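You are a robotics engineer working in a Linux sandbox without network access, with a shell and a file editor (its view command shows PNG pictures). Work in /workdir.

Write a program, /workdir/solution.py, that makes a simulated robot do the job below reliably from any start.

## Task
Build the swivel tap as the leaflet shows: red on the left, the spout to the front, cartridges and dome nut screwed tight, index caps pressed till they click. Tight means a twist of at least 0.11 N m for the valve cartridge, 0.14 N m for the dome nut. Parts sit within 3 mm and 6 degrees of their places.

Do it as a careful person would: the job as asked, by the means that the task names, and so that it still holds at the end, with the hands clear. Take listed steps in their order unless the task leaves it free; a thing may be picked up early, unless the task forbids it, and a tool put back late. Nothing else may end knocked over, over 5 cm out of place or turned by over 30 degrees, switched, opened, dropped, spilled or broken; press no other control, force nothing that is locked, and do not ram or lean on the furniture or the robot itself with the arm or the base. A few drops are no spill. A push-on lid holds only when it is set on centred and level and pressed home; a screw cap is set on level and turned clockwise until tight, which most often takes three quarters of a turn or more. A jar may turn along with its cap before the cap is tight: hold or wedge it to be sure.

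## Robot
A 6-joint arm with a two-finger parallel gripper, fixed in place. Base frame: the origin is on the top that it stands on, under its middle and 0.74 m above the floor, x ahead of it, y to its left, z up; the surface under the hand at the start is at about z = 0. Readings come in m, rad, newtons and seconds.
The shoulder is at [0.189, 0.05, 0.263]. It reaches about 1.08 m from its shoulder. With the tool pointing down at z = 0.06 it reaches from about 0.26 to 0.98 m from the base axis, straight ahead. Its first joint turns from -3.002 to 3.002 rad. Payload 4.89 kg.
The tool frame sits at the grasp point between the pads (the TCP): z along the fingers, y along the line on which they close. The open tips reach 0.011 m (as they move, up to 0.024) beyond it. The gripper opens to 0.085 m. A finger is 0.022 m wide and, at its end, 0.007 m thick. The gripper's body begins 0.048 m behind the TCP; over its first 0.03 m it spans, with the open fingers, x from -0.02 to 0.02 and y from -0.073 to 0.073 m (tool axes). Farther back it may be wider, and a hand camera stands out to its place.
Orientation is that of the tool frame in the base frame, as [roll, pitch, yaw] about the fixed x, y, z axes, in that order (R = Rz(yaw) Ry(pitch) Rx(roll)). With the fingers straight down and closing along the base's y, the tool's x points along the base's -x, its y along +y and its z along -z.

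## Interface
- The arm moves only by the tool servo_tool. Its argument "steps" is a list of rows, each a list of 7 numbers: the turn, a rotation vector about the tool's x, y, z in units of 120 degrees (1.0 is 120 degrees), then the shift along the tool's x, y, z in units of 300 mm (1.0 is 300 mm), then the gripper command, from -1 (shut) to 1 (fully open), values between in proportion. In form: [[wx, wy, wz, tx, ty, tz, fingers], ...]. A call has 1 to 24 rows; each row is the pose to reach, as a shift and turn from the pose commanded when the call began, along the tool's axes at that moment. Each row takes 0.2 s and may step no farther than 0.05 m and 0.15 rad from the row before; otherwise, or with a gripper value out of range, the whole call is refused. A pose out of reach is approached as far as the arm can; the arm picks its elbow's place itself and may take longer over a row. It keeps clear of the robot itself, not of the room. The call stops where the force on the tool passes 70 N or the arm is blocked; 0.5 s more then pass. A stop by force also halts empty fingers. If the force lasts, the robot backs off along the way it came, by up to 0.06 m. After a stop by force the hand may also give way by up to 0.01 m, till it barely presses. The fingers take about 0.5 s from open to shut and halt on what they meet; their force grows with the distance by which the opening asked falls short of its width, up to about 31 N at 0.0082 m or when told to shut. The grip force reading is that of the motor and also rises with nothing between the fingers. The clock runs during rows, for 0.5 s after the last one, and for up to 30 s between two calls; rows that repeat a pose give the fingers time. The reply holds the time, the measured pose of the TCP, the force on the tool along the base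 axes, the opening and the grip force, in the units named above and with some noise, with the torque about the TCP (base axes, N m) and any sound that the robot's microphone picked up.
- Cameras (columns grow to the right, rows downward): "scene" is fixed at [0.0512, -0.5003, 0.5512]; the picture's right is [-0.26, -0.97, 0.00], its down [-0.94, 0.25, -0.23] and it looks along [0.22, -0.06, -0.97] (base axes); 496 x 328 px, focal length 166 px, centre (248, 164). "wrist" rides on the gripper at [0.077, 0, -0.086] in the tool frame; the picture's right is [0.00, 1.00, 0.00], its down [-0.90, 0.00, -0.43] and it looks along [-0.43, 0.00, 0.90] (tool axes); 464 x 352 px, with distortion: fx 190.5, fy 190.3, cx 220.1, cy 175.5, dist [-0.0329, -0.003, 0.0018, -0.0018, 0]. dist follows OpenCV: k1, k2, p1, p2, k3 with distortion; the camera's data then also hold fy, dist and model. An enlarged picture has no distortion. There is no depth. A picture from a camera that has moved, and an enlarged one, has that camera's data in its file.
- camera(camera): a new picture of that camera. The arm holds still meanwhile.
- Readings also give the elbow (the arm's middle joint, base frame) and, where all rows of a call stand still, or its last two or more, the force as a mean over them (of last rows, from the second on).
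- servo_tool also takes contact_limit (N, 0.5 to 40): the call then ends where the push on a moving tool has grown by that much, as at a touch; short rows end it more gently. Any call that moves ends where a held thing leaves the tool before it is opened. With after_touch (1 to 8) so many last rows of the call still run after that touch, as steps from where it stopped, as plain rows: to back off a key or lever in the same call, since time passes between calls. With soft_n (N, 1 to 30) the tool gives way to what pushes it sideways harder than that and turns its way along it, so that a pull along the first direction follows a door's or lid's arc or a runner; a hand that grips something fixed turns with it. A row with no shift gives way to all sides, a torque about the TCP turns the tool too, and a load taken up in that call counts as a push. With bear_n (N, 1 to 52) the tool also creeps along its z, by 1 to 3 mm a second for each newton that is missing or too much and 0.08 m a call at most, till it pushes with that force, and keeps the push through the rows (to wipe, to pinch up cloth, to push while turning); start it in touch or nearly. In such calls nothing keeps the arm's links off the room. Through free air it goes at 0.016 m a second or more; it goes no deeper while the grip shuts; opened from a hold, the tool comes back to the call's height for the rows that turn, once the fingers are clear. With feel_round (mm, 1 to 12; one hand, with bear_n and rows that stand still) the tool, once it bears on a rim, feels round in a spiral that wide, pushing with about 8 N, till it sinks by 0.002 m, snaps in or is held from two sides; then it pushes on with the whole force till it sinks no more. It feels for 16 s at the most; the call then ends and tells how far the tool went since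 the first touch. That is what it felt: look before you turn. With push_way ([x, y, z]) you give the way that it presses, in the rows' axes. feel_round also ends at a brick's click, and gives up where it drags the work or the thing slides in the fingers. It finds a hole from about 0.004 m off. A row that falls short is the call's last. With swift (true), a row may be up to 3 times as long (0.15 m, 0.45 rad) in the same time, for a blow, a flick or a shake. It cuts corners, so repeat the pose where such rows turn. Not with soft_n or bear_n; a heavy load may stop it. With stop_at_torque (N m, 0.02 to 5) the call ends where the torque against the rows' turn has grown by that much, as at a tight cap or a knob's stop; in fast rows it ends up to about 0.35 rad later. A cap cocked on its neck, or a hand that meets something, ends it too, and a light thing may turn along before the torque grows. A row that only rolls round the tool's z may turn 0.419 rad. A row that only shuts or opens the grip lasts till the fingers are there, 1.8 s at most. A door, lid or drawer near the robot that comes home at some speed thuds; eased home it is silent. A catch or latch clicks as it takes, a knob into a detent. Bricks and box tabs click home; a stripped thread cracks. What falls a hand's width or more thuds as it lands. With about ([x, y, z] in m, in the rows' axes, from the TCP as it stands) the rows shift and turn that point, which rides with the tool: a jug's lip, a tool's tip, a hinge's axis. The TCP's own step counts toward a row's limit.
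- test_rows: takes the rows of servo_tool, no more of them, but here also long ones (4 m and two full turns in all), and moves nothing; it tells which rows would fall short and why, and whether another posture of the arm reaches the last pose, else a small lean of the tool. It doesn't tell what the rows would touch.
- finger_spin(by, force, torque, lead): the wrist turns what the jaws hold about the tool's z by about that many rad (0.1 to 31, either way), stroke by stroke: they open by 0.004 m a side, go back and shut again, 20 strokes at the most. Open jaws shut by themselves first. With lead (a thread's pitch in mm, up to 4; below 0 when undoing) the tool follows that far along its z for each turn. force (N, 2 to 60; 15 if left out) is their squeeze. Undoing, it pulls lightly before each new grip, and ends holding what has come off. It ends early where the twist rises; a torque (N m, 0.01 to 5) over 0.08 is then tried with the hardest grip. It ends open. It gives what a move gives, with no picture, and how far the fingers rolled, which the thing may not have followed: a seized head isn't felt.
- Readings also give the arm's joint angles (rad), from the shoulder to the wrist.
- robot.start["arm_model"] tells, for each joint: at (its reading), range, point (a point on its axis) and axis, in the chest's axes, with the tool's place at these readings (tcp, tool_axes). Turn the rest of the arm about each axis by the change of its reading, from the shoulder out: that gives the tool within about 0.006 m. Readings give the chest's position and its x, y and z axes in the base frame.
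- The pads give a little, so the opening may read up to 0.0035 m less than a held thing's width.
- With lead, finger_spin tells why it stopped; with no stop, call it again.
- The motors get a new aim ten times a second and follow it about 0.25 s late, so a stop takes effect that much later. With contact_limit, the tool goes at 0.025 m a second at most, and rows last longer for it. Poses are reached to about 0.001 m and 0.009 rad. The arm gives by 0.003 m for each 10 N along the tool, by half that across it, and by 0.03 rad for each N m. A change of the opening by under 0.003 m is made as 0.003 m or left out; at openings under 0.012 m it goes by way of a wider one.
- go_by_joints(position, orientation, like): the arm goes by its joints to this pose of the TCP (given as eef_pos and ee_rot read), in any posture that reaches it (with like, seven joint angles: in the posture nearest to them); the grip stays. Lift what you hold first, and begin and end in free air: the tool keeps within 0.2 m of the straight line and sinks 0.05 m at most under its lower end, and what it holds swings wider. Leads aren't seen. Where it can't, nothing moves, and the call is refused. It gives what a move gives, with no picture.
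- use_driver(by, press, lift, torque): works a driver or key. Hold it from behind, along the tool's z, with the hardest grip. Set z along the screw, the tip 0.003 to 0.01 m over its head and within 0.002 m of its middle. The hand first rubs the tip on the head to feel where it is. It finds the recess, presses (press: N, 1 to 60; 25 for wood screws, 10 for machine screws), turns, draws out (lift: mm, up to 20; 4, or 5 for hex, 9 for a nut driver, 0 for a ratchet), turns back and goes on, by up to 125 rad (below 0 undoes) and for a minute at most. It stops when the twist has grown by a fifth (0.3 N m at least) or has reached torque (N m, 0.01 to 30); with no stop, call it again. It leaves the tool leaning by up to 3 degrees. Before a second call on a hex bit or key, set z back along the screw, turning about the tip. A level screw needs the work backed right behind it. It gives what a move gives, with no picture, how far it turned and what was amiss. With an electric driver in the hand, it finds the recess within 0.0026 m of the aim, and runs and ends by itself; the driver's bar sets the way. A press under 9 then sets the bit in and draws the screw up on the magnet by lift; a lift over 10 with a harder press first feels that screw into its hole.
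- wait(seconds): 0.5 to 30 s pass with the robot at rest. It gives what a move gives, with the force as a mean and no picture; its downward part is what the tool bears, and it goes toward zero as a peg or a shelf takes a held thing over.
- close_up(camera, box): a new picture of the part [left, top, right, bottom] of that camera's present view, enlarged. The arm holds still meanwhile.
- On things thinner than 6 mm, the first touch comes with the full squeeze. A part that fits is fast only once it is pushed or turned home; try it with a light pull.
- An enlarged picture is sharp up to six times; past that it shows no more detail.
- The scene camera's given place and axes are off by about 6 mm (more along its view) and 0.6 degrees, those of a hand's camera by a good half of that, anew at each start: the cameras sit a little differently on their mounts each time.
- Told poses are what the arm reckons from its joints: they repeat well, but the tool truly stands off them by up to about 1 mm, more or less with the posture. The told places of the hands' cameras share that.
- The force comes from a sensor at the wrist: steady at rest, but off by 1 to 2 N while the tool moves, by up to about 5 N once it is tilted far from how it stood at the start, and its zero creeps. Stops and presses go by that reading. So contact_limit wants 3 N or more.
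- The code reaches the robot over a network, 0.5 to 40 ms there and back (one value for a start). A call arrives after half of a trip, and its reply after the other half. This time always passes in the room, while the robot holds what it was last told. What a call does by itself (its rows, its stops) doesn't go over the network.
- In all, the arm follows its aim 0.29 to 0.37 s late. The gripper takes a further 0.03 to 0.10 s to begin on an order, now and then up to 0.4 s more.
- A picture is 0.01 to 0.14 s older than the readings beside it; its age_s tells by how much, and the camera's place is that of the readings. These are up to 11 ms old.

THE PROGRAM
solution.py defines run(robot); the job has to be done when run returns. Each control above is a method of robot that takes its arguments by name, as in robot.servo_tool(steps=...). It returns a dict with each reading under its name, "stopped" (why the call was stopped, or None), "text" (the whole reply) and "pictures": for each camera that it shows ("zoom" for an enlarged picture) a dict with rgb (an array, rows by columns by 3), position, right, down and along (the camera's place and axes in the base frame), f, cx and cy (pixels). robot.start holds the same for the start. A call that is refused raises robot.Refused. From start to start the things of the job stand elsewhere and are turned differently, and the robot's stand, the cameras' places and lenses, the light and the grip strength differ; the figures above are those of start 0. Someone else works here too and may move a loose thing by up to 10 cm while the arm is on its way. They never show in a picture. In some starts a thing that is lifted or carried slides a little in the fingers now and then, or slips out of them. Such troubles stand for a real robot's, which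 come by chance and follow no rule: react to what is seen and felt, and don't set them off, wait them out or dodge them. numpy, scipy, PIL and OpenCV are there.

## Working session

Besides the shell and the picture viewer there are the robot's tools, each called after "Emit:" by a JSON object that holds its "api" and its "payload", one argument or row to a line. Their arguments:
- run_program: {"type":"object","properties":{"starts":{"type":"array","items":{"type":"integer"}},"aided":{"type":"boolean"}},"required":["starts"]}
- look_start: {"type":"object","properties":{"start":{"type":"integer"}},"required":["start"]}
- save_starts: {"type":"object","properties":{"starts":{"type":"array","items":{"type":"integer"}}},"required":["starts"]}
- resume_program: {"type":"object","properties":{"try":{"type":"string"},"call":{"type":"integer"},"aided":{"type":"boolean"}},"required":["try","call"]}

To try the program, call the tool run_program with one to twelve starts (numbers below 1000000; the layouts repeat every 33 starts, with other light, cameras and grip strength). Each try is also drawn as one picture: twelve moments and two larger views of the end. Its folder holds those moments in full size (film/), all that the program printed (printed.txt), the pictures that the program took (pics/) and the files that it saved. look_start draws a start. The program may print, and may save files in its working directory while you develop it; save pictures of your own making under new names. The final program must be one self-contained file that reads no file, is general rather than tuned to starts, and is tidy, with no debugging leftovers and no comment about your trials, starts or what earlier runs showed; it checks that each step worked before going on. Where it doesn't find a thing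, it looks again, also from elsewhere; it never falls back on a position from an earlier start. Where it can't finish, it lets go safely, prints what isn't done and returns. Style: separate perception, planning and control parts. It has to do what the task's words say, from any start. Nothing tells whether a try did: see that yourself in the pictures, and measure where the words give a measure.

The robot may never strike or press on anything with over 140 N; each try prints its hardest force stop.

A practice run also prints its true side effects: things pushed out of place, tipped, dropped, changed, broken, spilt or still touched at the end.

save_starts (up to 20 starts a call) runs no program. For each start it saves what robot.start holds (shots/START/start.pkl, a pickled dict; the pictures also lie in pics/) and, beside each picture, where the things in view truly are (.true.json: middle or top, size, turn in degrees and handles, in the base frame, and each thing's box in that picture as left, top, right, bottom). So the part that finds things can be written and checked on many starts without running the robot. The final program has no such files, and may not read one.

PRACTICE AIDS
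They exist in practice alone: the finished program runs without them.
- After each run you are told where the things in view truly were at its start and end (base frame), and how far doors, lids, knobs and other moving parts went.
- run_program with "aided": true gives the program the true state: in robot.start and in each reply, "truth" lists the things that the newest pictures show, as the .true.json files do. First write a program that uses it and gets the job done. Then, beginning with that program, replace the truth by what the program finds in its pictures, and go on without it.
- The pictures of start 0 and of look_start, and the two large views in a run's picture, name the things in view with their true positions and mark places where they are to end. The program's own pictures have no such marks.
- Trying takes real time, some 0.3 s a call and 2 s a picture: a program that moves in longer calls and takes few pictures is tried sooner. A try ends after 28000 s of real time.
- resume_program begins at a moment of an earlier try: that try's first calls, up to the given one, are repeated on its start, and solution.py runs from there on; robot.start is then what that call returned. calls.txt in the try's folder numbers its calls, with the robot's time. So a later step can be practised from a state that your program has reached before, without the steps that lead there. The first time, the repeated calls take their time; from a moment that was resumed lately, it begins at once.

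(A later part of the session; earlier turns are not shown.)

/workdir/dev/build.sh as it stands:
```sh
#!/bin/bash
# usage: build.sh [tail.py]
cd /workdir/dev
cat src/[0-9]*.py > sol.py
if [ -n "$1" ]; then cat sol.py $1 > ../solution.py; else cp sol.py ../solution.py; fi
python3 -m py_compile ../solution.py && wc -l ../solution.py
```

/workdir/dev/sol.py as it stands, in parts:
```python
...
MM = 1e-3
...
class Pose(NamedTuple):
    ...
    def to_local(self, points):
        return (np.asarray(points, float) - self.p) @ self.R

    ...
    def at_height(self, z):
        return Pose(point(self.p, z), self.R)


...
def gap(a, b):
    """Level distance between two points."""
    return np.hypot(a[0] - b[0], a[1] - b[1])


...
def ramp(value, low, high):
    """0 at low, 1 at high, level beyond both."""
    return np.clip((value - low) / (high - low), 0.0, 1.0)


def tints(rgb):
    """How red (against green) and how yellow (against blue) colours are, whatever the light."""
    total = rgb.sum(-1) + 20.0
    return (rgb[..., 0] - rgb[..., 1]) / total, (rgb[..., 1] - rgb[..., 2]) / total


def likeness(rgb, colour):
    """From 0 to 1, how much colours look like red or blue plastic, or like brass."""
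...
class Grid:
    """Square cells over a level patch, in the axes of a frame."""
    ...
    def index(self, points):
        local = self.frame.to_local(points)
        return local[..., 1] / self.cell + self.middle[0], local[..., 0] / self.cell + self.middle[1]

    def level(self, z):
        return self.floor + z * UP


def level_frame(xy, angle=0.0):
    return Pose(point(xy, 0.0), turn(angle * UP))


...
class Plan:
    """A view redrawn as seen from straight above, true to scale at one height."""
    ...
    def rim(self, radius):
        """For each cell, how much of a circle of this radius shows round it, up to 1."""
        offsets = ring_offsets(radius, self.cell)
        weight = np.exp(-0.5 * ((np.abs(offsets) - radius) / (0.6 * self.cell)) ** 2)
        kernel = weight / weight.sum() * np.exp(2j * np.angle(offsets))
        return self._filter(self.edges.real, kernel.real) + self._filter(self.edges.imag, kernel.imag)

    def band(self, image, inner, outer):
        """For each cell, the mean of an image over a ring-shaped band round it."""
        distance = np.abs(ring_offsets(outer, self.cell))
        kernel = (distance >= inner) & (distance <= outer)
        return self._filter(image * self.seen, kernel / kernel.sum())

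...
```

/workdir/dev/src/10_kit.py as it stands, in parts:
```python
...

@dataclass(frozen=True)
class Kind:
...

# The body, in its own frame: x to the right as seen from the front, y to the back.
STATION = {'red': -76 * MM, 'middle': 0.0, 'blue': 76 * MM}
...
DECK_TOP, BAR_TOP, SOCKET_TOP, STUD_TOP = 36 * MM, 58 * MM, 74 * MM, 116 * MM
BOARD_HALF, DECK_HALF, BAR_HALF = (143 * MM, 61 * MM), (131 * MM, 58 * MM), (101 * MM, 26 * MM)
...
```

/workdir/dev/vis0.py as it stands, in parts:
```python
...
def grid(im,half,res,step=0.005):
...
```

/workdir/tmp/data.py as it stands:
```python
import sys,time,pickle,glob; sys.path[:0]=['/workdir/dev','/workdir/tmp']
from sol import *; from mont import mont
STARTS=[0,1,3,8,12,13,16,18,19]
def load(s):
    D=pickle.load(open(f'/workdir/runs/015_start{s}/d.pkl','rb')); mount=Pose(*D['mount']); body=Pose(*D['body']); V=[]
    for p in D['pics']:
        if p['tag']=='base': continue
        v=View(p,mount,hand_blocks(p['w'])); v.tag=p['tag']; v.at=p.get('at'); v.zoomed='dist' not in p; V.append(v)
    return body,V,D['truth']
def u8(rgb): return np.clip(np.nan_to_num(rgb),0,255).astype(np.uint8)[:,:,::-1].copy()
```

View /workdir/tmp/a.png

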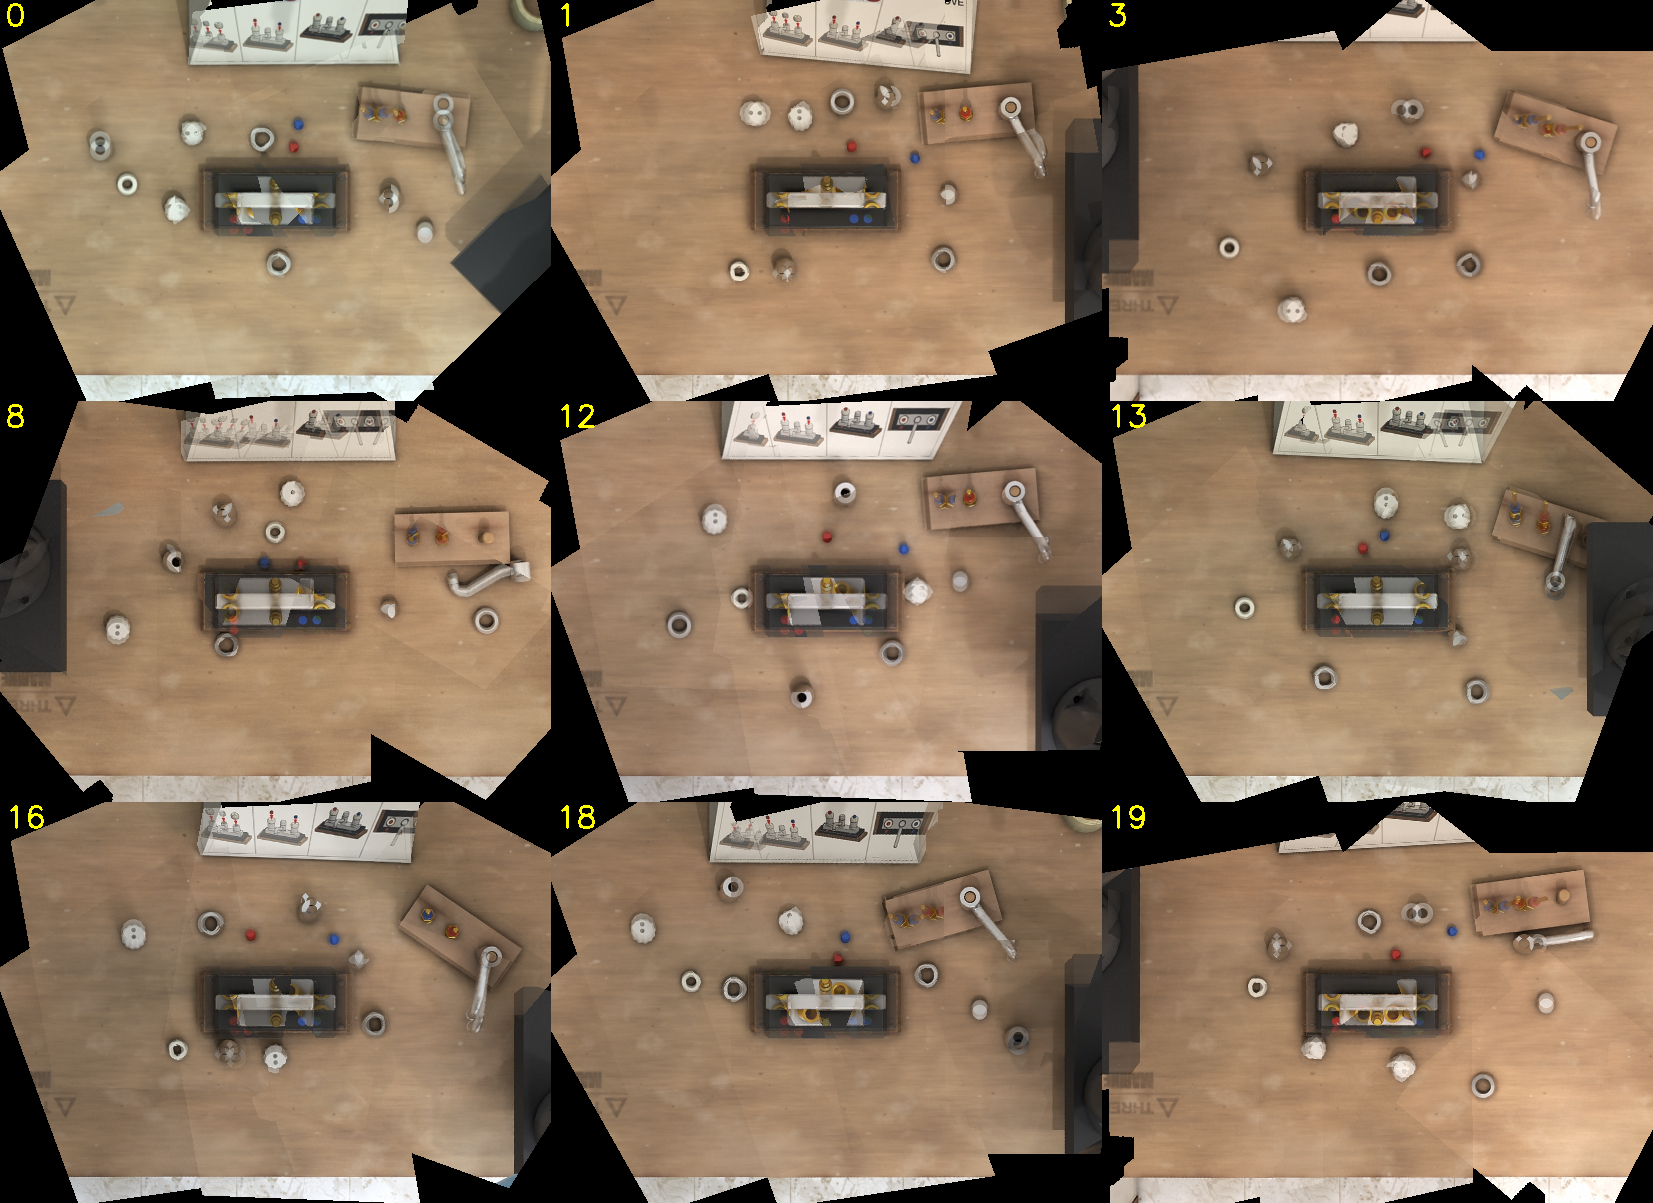

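```bash
cd /workdir/dev/src
python3 - <<'E'
s=open('10_kit.py').read()
a=s.index('@dataclass(frozen=True)'); b=s.index('# The body, in its own frame')
s=s[:a]+'''@dataclass(frozen=True, eq=False)
class Kind:
    """A sort of part. Each is round about an upright axis; its heights count from its foot."""
    name: str
    rims: tuple          # (radius, height) of each sharp circle that shows from above
    bands: tuple         # (look, inner radius, outer radius) of what shows round the first rim
    height: float
    radius: float
    width: float         # across the place where it is gripped
    tips: float          # height of the fingertips in the grip
    entry: float         # height of the foot over the table where it first meets the tap
    seat: float          # height of the foot over the table when it is home
    rests: tuple         # heights of the foot over the table at which it may stand waiting


def _kind(name, rims, bands, rests=(0,), **measures):
    """A Kind from measures in mm."""
    return Kind(name, tuple((r * MM, h * MM) for r, h in rims),
                tuple((look, a * MM, b * MM) for look, a, b in bands), rests=tuple(z * MM for z in rests),
                **{key: value * MM for key, value in measures.items()})


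COLOURS = ('red', 'blue')
CARTRIDGE = {colour: _kind(f'{colour} cartridge', [(8.9, 37), (3.0, 70)], [(colour, 5, 8), ('brass', 9.5, 12)],
                           height=70, radius=13.5, width=22, tips=15, entry=74, seat=62, rests=(6,))
             for colour in COLOURS}
BASE_RING = _kind('base ring', [(22.5, 10), (15.65, 10)], [('grey', 16.5, 21.5), ('not grey', 0, 12)],
                  height=10, radius=24, width=47, tips=1.5, entry=132, seat=58)
BEARING_RING = _kind('bearing ring', [(18.9, 9), (10.4, 9)], [('pale', 12, 17.5), ('not grey', 0, 7)],
                     height=9, radius=19, width=38, tips=1.5, entry=116, seat=58)
SHROUD = _kind('shroud', [(18.95, 30), (9.6, 30)], [('grey', 11, 18), ('not grey', 0, 7)],
               height=30, radius=21, width=42, tips=12, entry=132, seat=68)
SPOUT = _kind('spout', [(17.5, 37), (10.7, 37)], [('grey', 11.5, 16.5), ('not grey', 0, 7)],
              height=37, radius=18, width=36, tips=29, entry=116, seat=67, rests=(18, 0))
HANDLE = _kind('handle', [(20.6, 24), (4.0, 24)], [('pale', 6, 19), ('not pale', 26, 30)],
               height=24, radius=23, width=45, tips=4, entry=132, seat=99)
NUT = _kind('dome nut', [(14.0, 20.5)], [('grey', 0, 12), ('not grey', 17, 21)],
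            height=20.5, radius=17, width=33, tips=4, entry=116, seat=104.5)
CAP = {colour: _kind(f'{colour} cap', [(7.95, 13)], [(colour, 0, 7), ('plain', 13, 17)],
                     height=13, radius=9.5, width=19, tips=2, entry=132, seat=123)
       for colour in COLOURS}
KINDS = [*CARTRIDGE.values(), BASE_RING, BEARING_RING, SHROUD, SPOUT, HANDLE, NUT, *CAP.values()]

'''+s[b:]
open('10_kit.py','w').write(s)
E
cat > 24_parts.py <<'E'
# ---- loose parts ---------------------------------------------------------------------

@dataclass(eq=False)
class Part:
    """A loose part as seen: the frame of its foot, with z along its axis."""
    kind: Kind
    frame: Pose
    score: float = 1.0


def wood_of(view):
    """The brightness and the warmth (red plus yellow) of the wooden table in a view."""
    rgb = view.rgb[::4, ::4][view.clear[::4, ::4] > 0]
    red, yellow = tints(rgb)
    wooden = (red > 0.025) & (red < 0.13) & (yellow > 0.035) & (yellow < 0.12)
    if wooden.mean() < 0.05:
        return 135.0, 0.14
    return np.median(rgb[wooden].mean(-1)), np.median((red + yellow)[wooden])


def looks(rgb, wood):
    """For each look that tells parts apart, how much these colours have it, from 0 to 1."""
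    light, warmth = rgb.mean(-1) / wood[0], np.add(*tints(rgb)) / wood[1]
    found = {colour: likeness(rgb, colour) for colour in (*COLOURS, 'brass')}
    found['grey'] = ramp(warmth, 0.75, 0.45) * ramp(light, 0.3, 0.5) * (1 - found['blue'])
    found['pale'] = ramp(warmth, 0.85, 0.6) * ramp(light, 0.7, 1.0) * (1 - found['blue'])
    found['plain'] = 1 - np.max([found[colour] for colour in (*COLOURS, 'brass')], 0)
    found['not grey'], found['not pale'] = 1 - found['grey'], 1 - found['pale']
    return found


def hidden_by_body(view, body, points):
    """Whether the body stands between the camera and these points."""
    eye, local = body.to_local(view.camera.p), body.to_local(points)
    hidden = np.zeros(local.shape[:-1], bool)
    for half, top in ((DECK_HALF, DECK_TOP), (BAR_HALF, 0.09)):
        z = np.maximum(top, local[..., 2:])
        crossing = eye + (local - eye) * (z - eye[2]) / (local[..., 2:] - eye[2])
        hidden |= (np.abs(crossing[..., :2]) < half).all(-1)
    return hidden


def match_kinds(view, grid, body):
    """For each kind and height of rest: how well it matches at each cell, and how well it shows."""
    wood, plans, matches = wood_of(view), {}, {}
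    for kind in KINDS:
        for rest in kind.rests:
            z = rest + kind.rims[0][1]
            if z not in plans:
                plan = Plan(view, grid, z)
                plan.seen[hidden_by_body(view, body, grid.level(z))] = 0
                plans[z] = plan, looks(plan.rgb, wood)
            plan, look = plans[z]
            cues = [plan.band(look[name], inner, outer) for name, inner, outer in kind.bands]
            if kind.bands[0][0] not in COLOURS:
                cues += [plan.rim(radius) / 0.8 for radius, _ in kind.rims] * (3 - len(kind.rims))
            match = np.prod(np.clip(cues, 0.05, 1), 0) ** (2 / len(cues))
            matches[kind, rest] = match, ramp(plan.band(plan.seen, 0, kind.radius), 0.7, 1.0)
    return matches


def find_parts(views, grid, body, least=0.3):
    """The upright parts that the views agree on, the best first."""
    totals = {}
    for view in views:
        ray = grid.floor - view.camera.p
        steepness = (ray[..., 2] ** 2 / (ray ** 2).sum(-1)) ** 2
        for key, (match, shown) in match_kinds(view, grid, body).items():
            totals[key] = totals.get(key, 0) + np.array([match, np.ones_like(match)]) * shown * steepness
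    off_body = (np.abs(body.to_local(grid.floor)[..., :2]) > BOARD_HALF).any(-1)
    candidates = []
    for (kind, rest), (total, weight) in totals.items():
        score = total / np.maximum(weight, 0.4) * off_body
        for row, column in np.argwhere((score > least) & (score == ndimage.maximum_filter(score, 9))):
            candidates.append(Part(kind, level_frame(grid.floor[row, column]).at_height(rest), score[row, column]))
    return candidates


E
cd /workdir; dev/build.sh; cat > tmp/t2.py <<'E'
from data import *
NAMES={'base ring':'base ring','valve shroud':'shroud','fluted handle':'handle','bearing ring':'bearing ring','swivel spout':'spout','valve cartridge':'cartridge','index cap':'cap','dome nut':'dome nut'}
def judge(C,T,V,region=None):
    good=[];bad=[]
    TT=[]
    for t in T:
        if t['name'] not in NAMES: continue
        p=np.array(t['centre'])
        if t['name']=='swivel spout': p=[v.at for v in V if v.tag=='look swivel spout'][0]
        TT.append((NAMES[t['name']],p))
    used=set()
    for n,p in TT:
        m=[c for c in C if c.kind.name.endswith(n) and gap(c.frame.p,p)<0.008]
        used|=set(m)
        if region is None or gap(p,region[0])<region[1]: good.append((n,max([c.score for c in m],default=0)))
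    for c in C:
        if c not in used:
            n,p=min(TT,key=lambda t:gap(t[1],c.frame.p))
            bad.append((round(float(c.score),2),c.kind.name,n if gap(p,c.frame.p)<0.025 else '-'))
    return good,sorted(bad,reverse=True)
if __name__=='__main__':
  for s in STARTS:
    body,V,T=load(s); S=[v for v in V if v.tag=='survey' and v.zoomed]; t=time.time()
    C=find_parts(S,Grid(body,(0.55,0.3),0.00125),body,0.2)
    good,bad=judge(C,T,V)
    print(s,round(time.time()-t,1),' '.join(f'{n[:4]}:{sc:.2f}' for n,sc in sorted(good)),'\n    ',bad[:7])
E
python3 tmp/t2.py
```

```text
846 ../solution.py
0 10.7 base:0.97 base:1.00 bear:1.00 cap:0.96 cap:0.97 cart:0.00 cart:0.00 dome:0.99 hand:0.95 hand:0.98 shro:1.00 shro:1.00 spou:1.00 
     [(0.92, 'spout', 'shroud'), (0.85, 'spout', 'shroud'), (0.78, 'handle', 'shroud'), (0.75, 'handle', 'shroud'), (0.69, 'bearing ring', 'base ring'), (0.68, 'bearing ring', 'shroud'), (0.68, 'bearing ring', 'base ring')]
1 10.9 base:0.98 base:1.00 bear:1.00 cap:0.99 cap:1.00 cart:0.21 cart:0.32 dome:1.00 hand:0.95 hand:0.99 shro:0.97 shro:0.98 spou:1.00 
     [(1.0, 'spout', 'shroud'), (1.0, 'spout', 'shroud'), (1.0, 'spout', 'shroud'), (1.0, 'spout', 'bearing ring'), (1.0, 'shroud', 'spout'), (1.0, 'bearing ring', 'spout'), (0.99, 'spout', 'shroud')]
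3 11.2 base:1.00 base:1.00 bear:1.00 cap:0.97 cap:0.97 cart:0.00 cart:0.00 dome:1.00 hand:0.93 hand:0.97 shro:1.00 shro:1.00 spou:1.00 
     [(1.0, 'spout', 'shroud'), (1.0, 'spout', 'bearing ring'), (1.0, 'shroud', 'spout'), (1.0, 'bearing ring', 'spout'), (0.85, 'spout', 'base ring'), (0.84, 'spout', 'shroud'), (0.84, 'spout', 'base ring')]
8 11.1 base:0.97 base:1.00 bear:1.00 cap:0.87 cap:0.92 cart:0.00 cart:0.24 dome:1.00 hand:0.99 hand:1.00 shro:1.00 shro:1.00 spou:0.00 
     [(1.0, 'spout', 'shroud'), (1.0, 'spout', 'shroud'), (1.0, 'spout', 'shroud'), (1.0, 'spout', 'shroud'), (1.0, 'spout', 'shroud'), (1.0, 'bearing ring', 'shroud'), (1.0, 'bearing ring', 'shroud')]
12 11.6 base:1.00 base:1.00 bear:0.99 cap:0.92 cap:1.00 cart:0.00 cart:0.27 dome:1.00 hand:0.84 hand:0.91 shro:1.00 shro:1.00 spou:1.00 
     [(1.0, 'spout', 'shroud'), (1.0, 'spout', 'shroud'), (1.0, 'spout', 'shroud'), (1.0, 'spout', 'shroud'), (1.0, 'spout', 'shroud'), (1.0, 'spout', 'shroud'), (1.0, 'spout', 'shroud')]
13 11.8 base:0.99 base:1.00 bear:1.00 cap:0.87 cap:1.00 cart:0.00 cart:0.25 dome:1.00 hand:0.93 hand:0.93 shro:1.00 shro:1.00 spou:1.00 
     [(1.0, 'spout', 'shroud'), (1.0, 'spout', 'shroud'), (1.0, 'spout', 'shroud'), (0.95, 'shroud', 'spout'), (0.82, 'spout', 'base ring'), (0.81, 'spout', 'base ring'), (0.74, 'spout', 'shroud')]
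16 11.5 base:1.00 base:1.00 bear:0.96 cap:0.94 cap:0.99 cart:0.00 cart:0.25 dome:0.99 hand:0.91 hand:0.98 shro:1.00 shro:1.00 spou:1.00 
     [(1.0, 'spout', 'shroud'), (1.0, 'shroud', 'spout'), (0.99, 'bearing ring', 'spout'), (0.86, 'spout', 'shroud'), (0.81, 'spout', 'base ring'), (0.69, 'red cap', 'cartridge'), (0.66, 'bearing ring', 'shroud')]
18 11.5 base:1.00 base:1.00 bear:1.00 cap:0.95 cap:0.99 cart:0.00 cart:0.28 dome:1.00 hand:0.93 hand:1.00 shro:0.99 shro:1.00 spou:1.00 
     [(1.0, 'spout', 'shroud'), (1.0, 'spout', 'shroud'), (1.0, 'spout', 'shroud'), (1.0, 'spout', 'shroud'), (1.0, 'spout', 'shroud'), (1.0, 'shroud', 'spout'), (1.0, 'bearing ring', 'spout')]
19 11.6 base:0.98 base:1.00 bear:1.00 cap:0.95 cap:1.00 cart:0.00 cart:0.26 dome:1.00 hand:0.92 hand:1.00 shro:1.00 shro:1.00 spou:0.94 
     [(0.83, 'shroud', 'spout'), (0.82, 'spout', 'base ring'), (0.8, 'spout', 'base ring'), (0.76, 'spout', 'shroud'), (0.75, 'spout', 'base ring'), (0.75, 'spout', 'base ring'), (0.75, 'shroud', 'base ring')]
```

```bash
cd /workdir && ls dev dev/src tmp runs && cat dev/build.sh && wc -l dev/src/* && cat dev/src/00_head.py dev/src/10_kit.py dev/src/20_view.py
```

```text
dev:
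build.sh
collect.py
exp1.py
lib0.py
probe.py
sol.py
src
vis0.py

dev/src:
00_head.py
10_kit.py
20_view.py
22_rims.py
24_parts.py
30_plan.py
32_choose.py
40_control.py

runs:
002_start1
003_start5
004_start5
005_start5
006_start5
007_start5
008_start5
009_start5
010_start5
011_start5
012_start5
013_start5
014_start2
015_start0
015_start1
015_start10
015_start12
015_start13
015_start16
015_start18
015_start19
015_start3
015_start8
016_start10
017_start0
017_start10
017_start13
017_start15
017_start18

tmp:
a.png
b.png
cal1.py
cal2.py
data.py
g1.py
g2.py
g3.py
h1.py
lay.py
m_scene0.png
m_scene1.png
m_wrist0.png
m_wrist1.png
mont.py
showpk.py
t1.py
t2.py
t_body.py
t_cal.py
#!/bin/bash
# usage: build.sh [tail.py]
cd /workdir/dev
cat src/[0-9]*.py > sol.py
if [ -n "$1" ]; then cat sol.py $1 > ../solution.py; else cp sol.py ../solution.py; fi
python3 -m py_compile ../solution.py && wc -l ../solution.py
   76 dev/src/00_head.py
   67 dev/src/10_kit.py
  168 dev/src/20_view.py
  156 dev/src/22_rims.py
   78 dev/src/24_parts.py
  137 dev/src/30_plan.py
   18 dev/src/32_choose.py
  146 dev/src/40_control.py
  846 total
"""Build the swivel tap from its loose parts, in the order of the leaflet.

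The file has five sections: the kit's measures, perception, planning, control and the job.
Lengths are in m and angles in rad, in the robot's base frame unless something else is said.
"""
from dataclasses import dataclass, field
from typing import NamedTuple

import cv2
import numpy as np
from scipy import ndimage
from scipy.optimize import least_squares
from scipy.spatial.transform import Rotation

MM = 1e-3
UP = np.array([0.0, 0.0, 1.0])


class Pose(NamedTuple):
    """A frame: its origin, and its axes as the columns of a matrix."""
    p: np.ndarray
    R: np.ndarray

    def to_base(self, points):
        return np.asarray(points, float) @ self.R.T + self.p

    def to_local(self, points):
        return (np.asarray(points, float) - self.p) @ self.R

    def shifted(self, shift):
        return Pose(self.p + shift, self.R)

    def at_height(self, z):
        return Pose(point(self.p, z), self.R)


def point(xy, z):
    return np.array([xy[0], xy[1], z], float)


def heading(angle):
    """Level unit vectors at these angles."""
    angle = np.asarray(angle, float)
    return np.stack([np.cos(angle), np.sin(angle), np.zeros_like(angle)], -1)


def bearing(vector):
    return np.arctan2(vector[1], vector[0])


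def turn(rotation_vector):
    return Rotation.from_rotvec(rotation_vector).as_matrix()


def turn_between(R0, R1):
    """The rotation vector from R0 to R1, in the axes of R0."""
    return Rotation.from_matrix(R0.T @ R1).as_rotvec()


def wrap(angle, period=2 * np.pi):
    return (angle + period / 2) % period - period / 2


def unit(vector):
    return vector / np.linalg.norm(vector)


def gap(a, b):
    """Level distance between two points."""
    return np.hypot(a[0] - b[0], a[1] - b[1])


def circle(count):
    return heading(np.arange(count) * 2 * np.pi / count)


# ======================================================================================
# The kit and the hand
# ======================================================================================

@dataclass(frozen=True, eq=False)
class Kind:
    """A sort of part. Each is round about an upright axis; its heights count from its foot."""
    name: str
    rims: tuple          # (radius, height) of each sharp circle that shows from above
    bands: tuple         # (look, inner radius, outer radius) of what shows round the first rim
    height: float
    radius: float
    width: float         # across the place where it is gripped
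    tips: float          # height of the fingertips in the grip
    entry: float         # height of the foot over the table where it first meets the tap
    seat: float          # height of the foot over the table when it is home
    rests: tuple         # heights of the foot over the table at which it may stand waiting


def _kind(name, rims, bands, rests=(0,), **measures):
    """A Kind from measures in mm."""
    return Kind(name, tuple((r * MM, h * MM) for r, h in rims),
                tuple((look, a * MM, b * MM) for look, a, b in bands), rests=tuple(z * MM for z in rests),
                **{key: value * MM for key, value in measures.items()})


COLOURS = ('red', 'blue')
CARTRIDGE = {colour: _kind(f'{colour} cartridge', [(8.9, 37), (3.0, 70)], [(colour, 5, 8), ('brass', 9.5, 12)],
                           height=70, radius=13.5, width=22, tips=15, entry=74, seat=62, rests=(6,))
             for colour in COLOURS}
BASE_RING = _kind('base ring', [(22.5, 10), (15.65, 10)], [('grey', 16.5, 21.5), ('not grey', 0, 12)],
                  height=10, radius=24, width=47, tips=1.5, entry=132, seat=58)
BEARING_RING = _kind('bearing ring', [(18.9, 9), (10.4, 9)], [('pale', 12, 17.5), ('not grey', 0, 7)],
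                     height=9, radius=19, width=38, tips=1.5, entry=116, seat=58)
SHROUD = _kind('shroud', [(18.95, 30), (9.6, 30)], [('grey', 11, 18), ('not grey', 0, 7)],
               height=30, radius=21, width=42, tips=12, entry=132, seat=68)
SPOUT = _kind('spout', [(17.5, 37), (10.7, 37)], [('grey', 11.5, 16.5), ('not grey', 0, 7)],
              height=37, radius=18, width=36, tips=29, entry=116, seat=67, rests=(18, 0))
HANDLE = _kind('handle', [(20.6, 24), (4.0, 24)], [('pale', 6, 19), ('not pale', 26, 30)],
               height=24, radius=23, width=45, tips=4, entry=132, seat=99)
NUT = _kind('dome nut', [(14.0, 20.5)], [('grey', 0, 12), ('not grey', 17, 21)],
            height=20.5, radius=17, width=33, tips=4, entry=116, seat=104.5)
CAP = {colour: _kind(f'{colour} cap', [(7.95, 13)], [(colour, 0, 7), ('plain', 13, 17)],
                     height=13, radius=9.5, width=19, tips=2, entry=132, seat=123)
       for colour in COLOURS}
KINDS = [*CARTRIDGE.values(), BASE_RING, BEARING_RING, SHROUD, SPOUT, HANDLE, NUT, *CAP.values()]

# The body, in its own frame: x to the right as seen from the front, y to the back.
STATION = {'red': -76 * MM, 'middle': 0.0, 'blue': 76 * MM}
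DOT_FRONT, DOT_RADIUS = 43.2 * MM, 8 * MM
DECK_TOP, BAR_TOP, SOCKET_TOP, STUD_TOP = 36 * MM, 58 * MM, 74 * MM, 116 * MM
BOARD_HALF, DECK_HALF, BAR_HALF = (143 * MM, 61 * MM), (131 * MM, 58 * MM), (101 * MM, 26 * MM)
SOCKET_RIMS = (14.3 * MM, 10.5 * MM)
STUD_RIM = 5 * MM

# The hand, in the tool frame.
FULL_OPENING = 85 * MM
CAMERA_MOUNT = Pose(np.array([0.0768, 0.0, -0.0862]),
                    Rotation.from_euler('xyz', [-0.4446, 0.0, np.pi / 2]).as_matrix())


def tip_reach(opening):
    """How far the fingertips stand out beyond the TCP; they swing forward as they close."""
    return np.interp(opening / MM, [8, 19, 28, 38, 48, 58, 70, 85],
                     [24.3, 24.1, 23.6, 22.9, 21.3, 19.5, 16.0, 10.8]) * MM


# ======================================================================================
# Perception
# ======================================================================================

def ramp(value, low, high):
    """0 at low, 1 at high, level beyond both."""
    return np.clip((value - low) / (high - low), 0.0, 1.0)


def tints(rgb):
    """How red (against green) and how yellow (against blue) colours are, whatever the light."""
    total = rgb.sum(-1) + 20.0
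    return (rgb[..., 0] - rgb[..., 1]) / total, (rgb[..., 1] - rgb[..., 2]) / total


def likeness(rgb, colour):
    """From 0 to 1, how much colours look like red or blue plastic, or like brass."""
    red, yellow = tints(rgb)
    if colour == 'red':
        return ramp(red - 1.5 * np.maximum(yellow, 0), 0.06, 0.2)
    if colour == 'blue':
        return ramp(-yellow - red, 0.04, 0.18)
    return ramp(yellow, 0.14, 0.22)


class View:
    """A picture and the camera that took it."""

    def __init__(self, picture, mount=CAMERA_MOUNT, hand=None):
        self.rgb = np.asarray(picture['rgb'], np.float32)
        self.focal = np.array([picture['f'], picture.get('fy', picture['f'])])
        self.centre = np.array([picture['cx'], picture['cy']])
        self.distortion = picture.get('dist')
        axes = np.stack([picture['right'], picture['down'], picture['along']], 1)
        axes = Rotation.from_matrix(axes).as_matrix() @ CAMERA_MOUNT.R.T
        self.tool = Pose(np.array(picture['position']) - axes @ CAMERA_MOUNT.p, axes)
        self.set_mount(mount)
        self.clear = np.ones(self.rgb.shape[:2], np.float32)
        if hand is not None:
            self._blank(hand)

    def set_mount(self, mount):
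        self.camera = Pose(self.tool.to_base(mount.p), self.tool.R @ mount.R)

    def _blank(self, blocks):
        """Marks what the hand's own blocks (corners in the tool frame) hide."""
        for corners in blocks:
            pixels = self.project(self.tool.to_base(corners), bend=False)
            if np.isfinite(pixels).all():
                cv2.fillConvexPoly(self.clear, cv2.convexHull(pixels.astype(np.int32)), 0.0)
        margin = 2 * int(0.015 * self.focal[0]) + 1
        self.clear = cv2.erode(self.clear, np.ones((margin, margin), np.uint8))

    def project(self, points, bend=True):
        """Pixels of points; not a number for those behind the camera."""
        local = self.camera.to_local(points)
        depth = np.where(local[..., 2] > 0.01, local[..., 2], np.nan)
        x, y = local[..., 0] / depth, local[..., 1] / depth
        if bend and self.distortion is not None:
            k1, k2, p1, p2, k3 = self.distortion
            r2 = np.minimum(x * x + y * y, 4.0)
            scale = 1 + r2 * (k1 + r2 * (k2 + r2 * k3))
            x, y = (x * scale + 2 * p1 * x * y + p2 * (r2 + 2 * x * x),
                    y * scale + p1 * (r2 + 2 * y * y) + 2 * p2 * x * y)
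        return np.stack([x, y], -1) * self.focal + self.centre

    def sample(self, points, image=None):
        """Values of the picture (or of an image like it) at points; not a number where unseen."""
        image = self.rgb if image is None else image
        pixels = np.nan_to_num(self.project(points), nan=-9.0).astype(np.float32) - 0.5
        shape = pixels.shape[:-1]
        pixels = np.clip(pixels, -9, 9999).reshape(-1, shape[-1] if shape else 1, 2)
        values = cv2.remap(image, pixels, None, cv2.INTER_LINEAR).astype(np.float32)
        values[cv2.remap(self.clear, pixels, None, cv2.INTER_LINEAR) < 0.999] = np.nan
        return values.reshape(shape + image.shape[2:])

    def slide_to(self, place, z):
        """The point at height z that shows on the same pixel as this place."""
        ray = place - self.camera.p
        return self.camera.p + ray * (z - self.camera.p[2]) / ray[2]


class Grid:
    """Square cells over a level patch, in the axes of a frame."""

    def __init__(self, frame, half, cell):
        self.frame, self.cell = frame, cell
        self.middle = np.round(np.array([half[1], half[0]]) / cell).astype(int)
        rows, columns = np.indices(2 * self.middle + 1)
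        self.floor = self.place(rows, columns)

    def place(self, row, column):
        x, y = (column - self.middle[1]) * self.cell, (row - self.middle[0]) * self.cell
        return self.frame.to_base(np.stack([x, y, np.zeros_like(x)], -1))

    def index(self, points):
        local = self.frame.to_local(points)
        return local[..., 1] / self.cell + self.middle[0], local[..., 0] / self.cell + self.middle[1]

    def level(self, z):
        return self.floor + z * UP


def level_frame(xy, angle=0.0):
    return Pose(point(xy, 0.0), turn(angle * UP))


def mean_seen(values, otherwise=0.0):
    """The mean over the last axis, with what is unseen counted as `otherwise`."""
    return np.where(np.isnan(values), otherwise, values).mean(-1)


# ---- the body ------------------------------------------------------------------------

def find_body(view):
    """The frame of the body in a view, and how well it matches, from 0 to 1.

    The body is a dark deck under a bright bar with three brass fittings. The front is told by
    the coloured dots, as far as they show.
    """
    light = view.rgb.mean(-1)
    brass = likeness(view.rgb, 'brass')
    red, yellow = tints(view.rgb)
    grey = ramp(red + yellow, 0.13, 0.07)
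    dark = ramp(light / np.median(light), 0.75, 0.5)
    outline = [(x, y) for x in np.linspace(-0.115, 0.115, 7) for y in (-0.047, 0.047)]
    outline += [(x, y) for x in (-0.12, 0.12) for y in (-0.02, 0.02)]
    around = [(x, y) for x in (-0.1, 0.0, 0.1) for y in (-0.12, 0.12)] + [(-0.2, 0), (0.2, 0)]
    cues = [
        (dark, [(x, y, DECK_TOP) for x, y in outline]),
        (grey * (1 - dark), [(x, y, BAR_TOP) for x in (-0.04, 0.04) for y in (-0.012, 0.012)]),
        (brass, [(STATION['red'], 0, SOCKET_TOP) + 0.012 * way for way in circle(6)]),
        (brass, [(STATION['blue'], 0, SOCKET_TOP) + 0.012 * way for way in circle(6)]),
        (brass, [(0, 0, z) for z in np.linspace(0.07, 0.11, 4)]),
        (1 - dark, [(x, y, 0.0) for x, y in around]),
    ]
    grid = Grid(level_frame((0, 0)), (1.1, 1.1), 4 * MM)
    post = np.nan_to_num(view.sample(grid.level(0.09), brass))
    seeds = grid.floor[post > 0.25]
    if len(seeds) == 0:
        return None, 0.0
    seeds = seeds[::len(seeds) // 1500 + 1]
    best = (0.0, None)
    for angle in np.arange(0, np.pi, np.radians(3)):
        R = turn(angle * UP)
        fits = [mean_seen(view.sample(seeds[:, None] + np.array(points) @ R.T, image), 0.2)
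                for image, points in cues]
        match = np.exp(np.mean(np.log(np.array(fits) + 0.1), 0)) - 0.1
        if match.max() > best[0]:
            best = (match.max(), level_frame(seeds[match.argmax()], angle))
    match, body = best
    if body is None:
        return None, 0.0
    turned = level_frame(body.p, bearing(-body.R[:, 0]))
    return max(body, turned, key=lambda frame: dots_shown(view, frame)), match


def dot_place(body, colour):
    return body.to_base([STATION[colour], -DOT_FRONT, DECK_TOP])


def dots_shown(view, body):
    """How plainly the red and the blue dot show where this body frame has them, from 0 to 1."""
    patch = np.concatenate([circle(8) * r for r in (2 * MM, 5 * MM)])
    return np.mean([mean_seen(likeness(view.sample(dot_place(body, colour) + patch), colour))
                    for colour in COLOURS])
```

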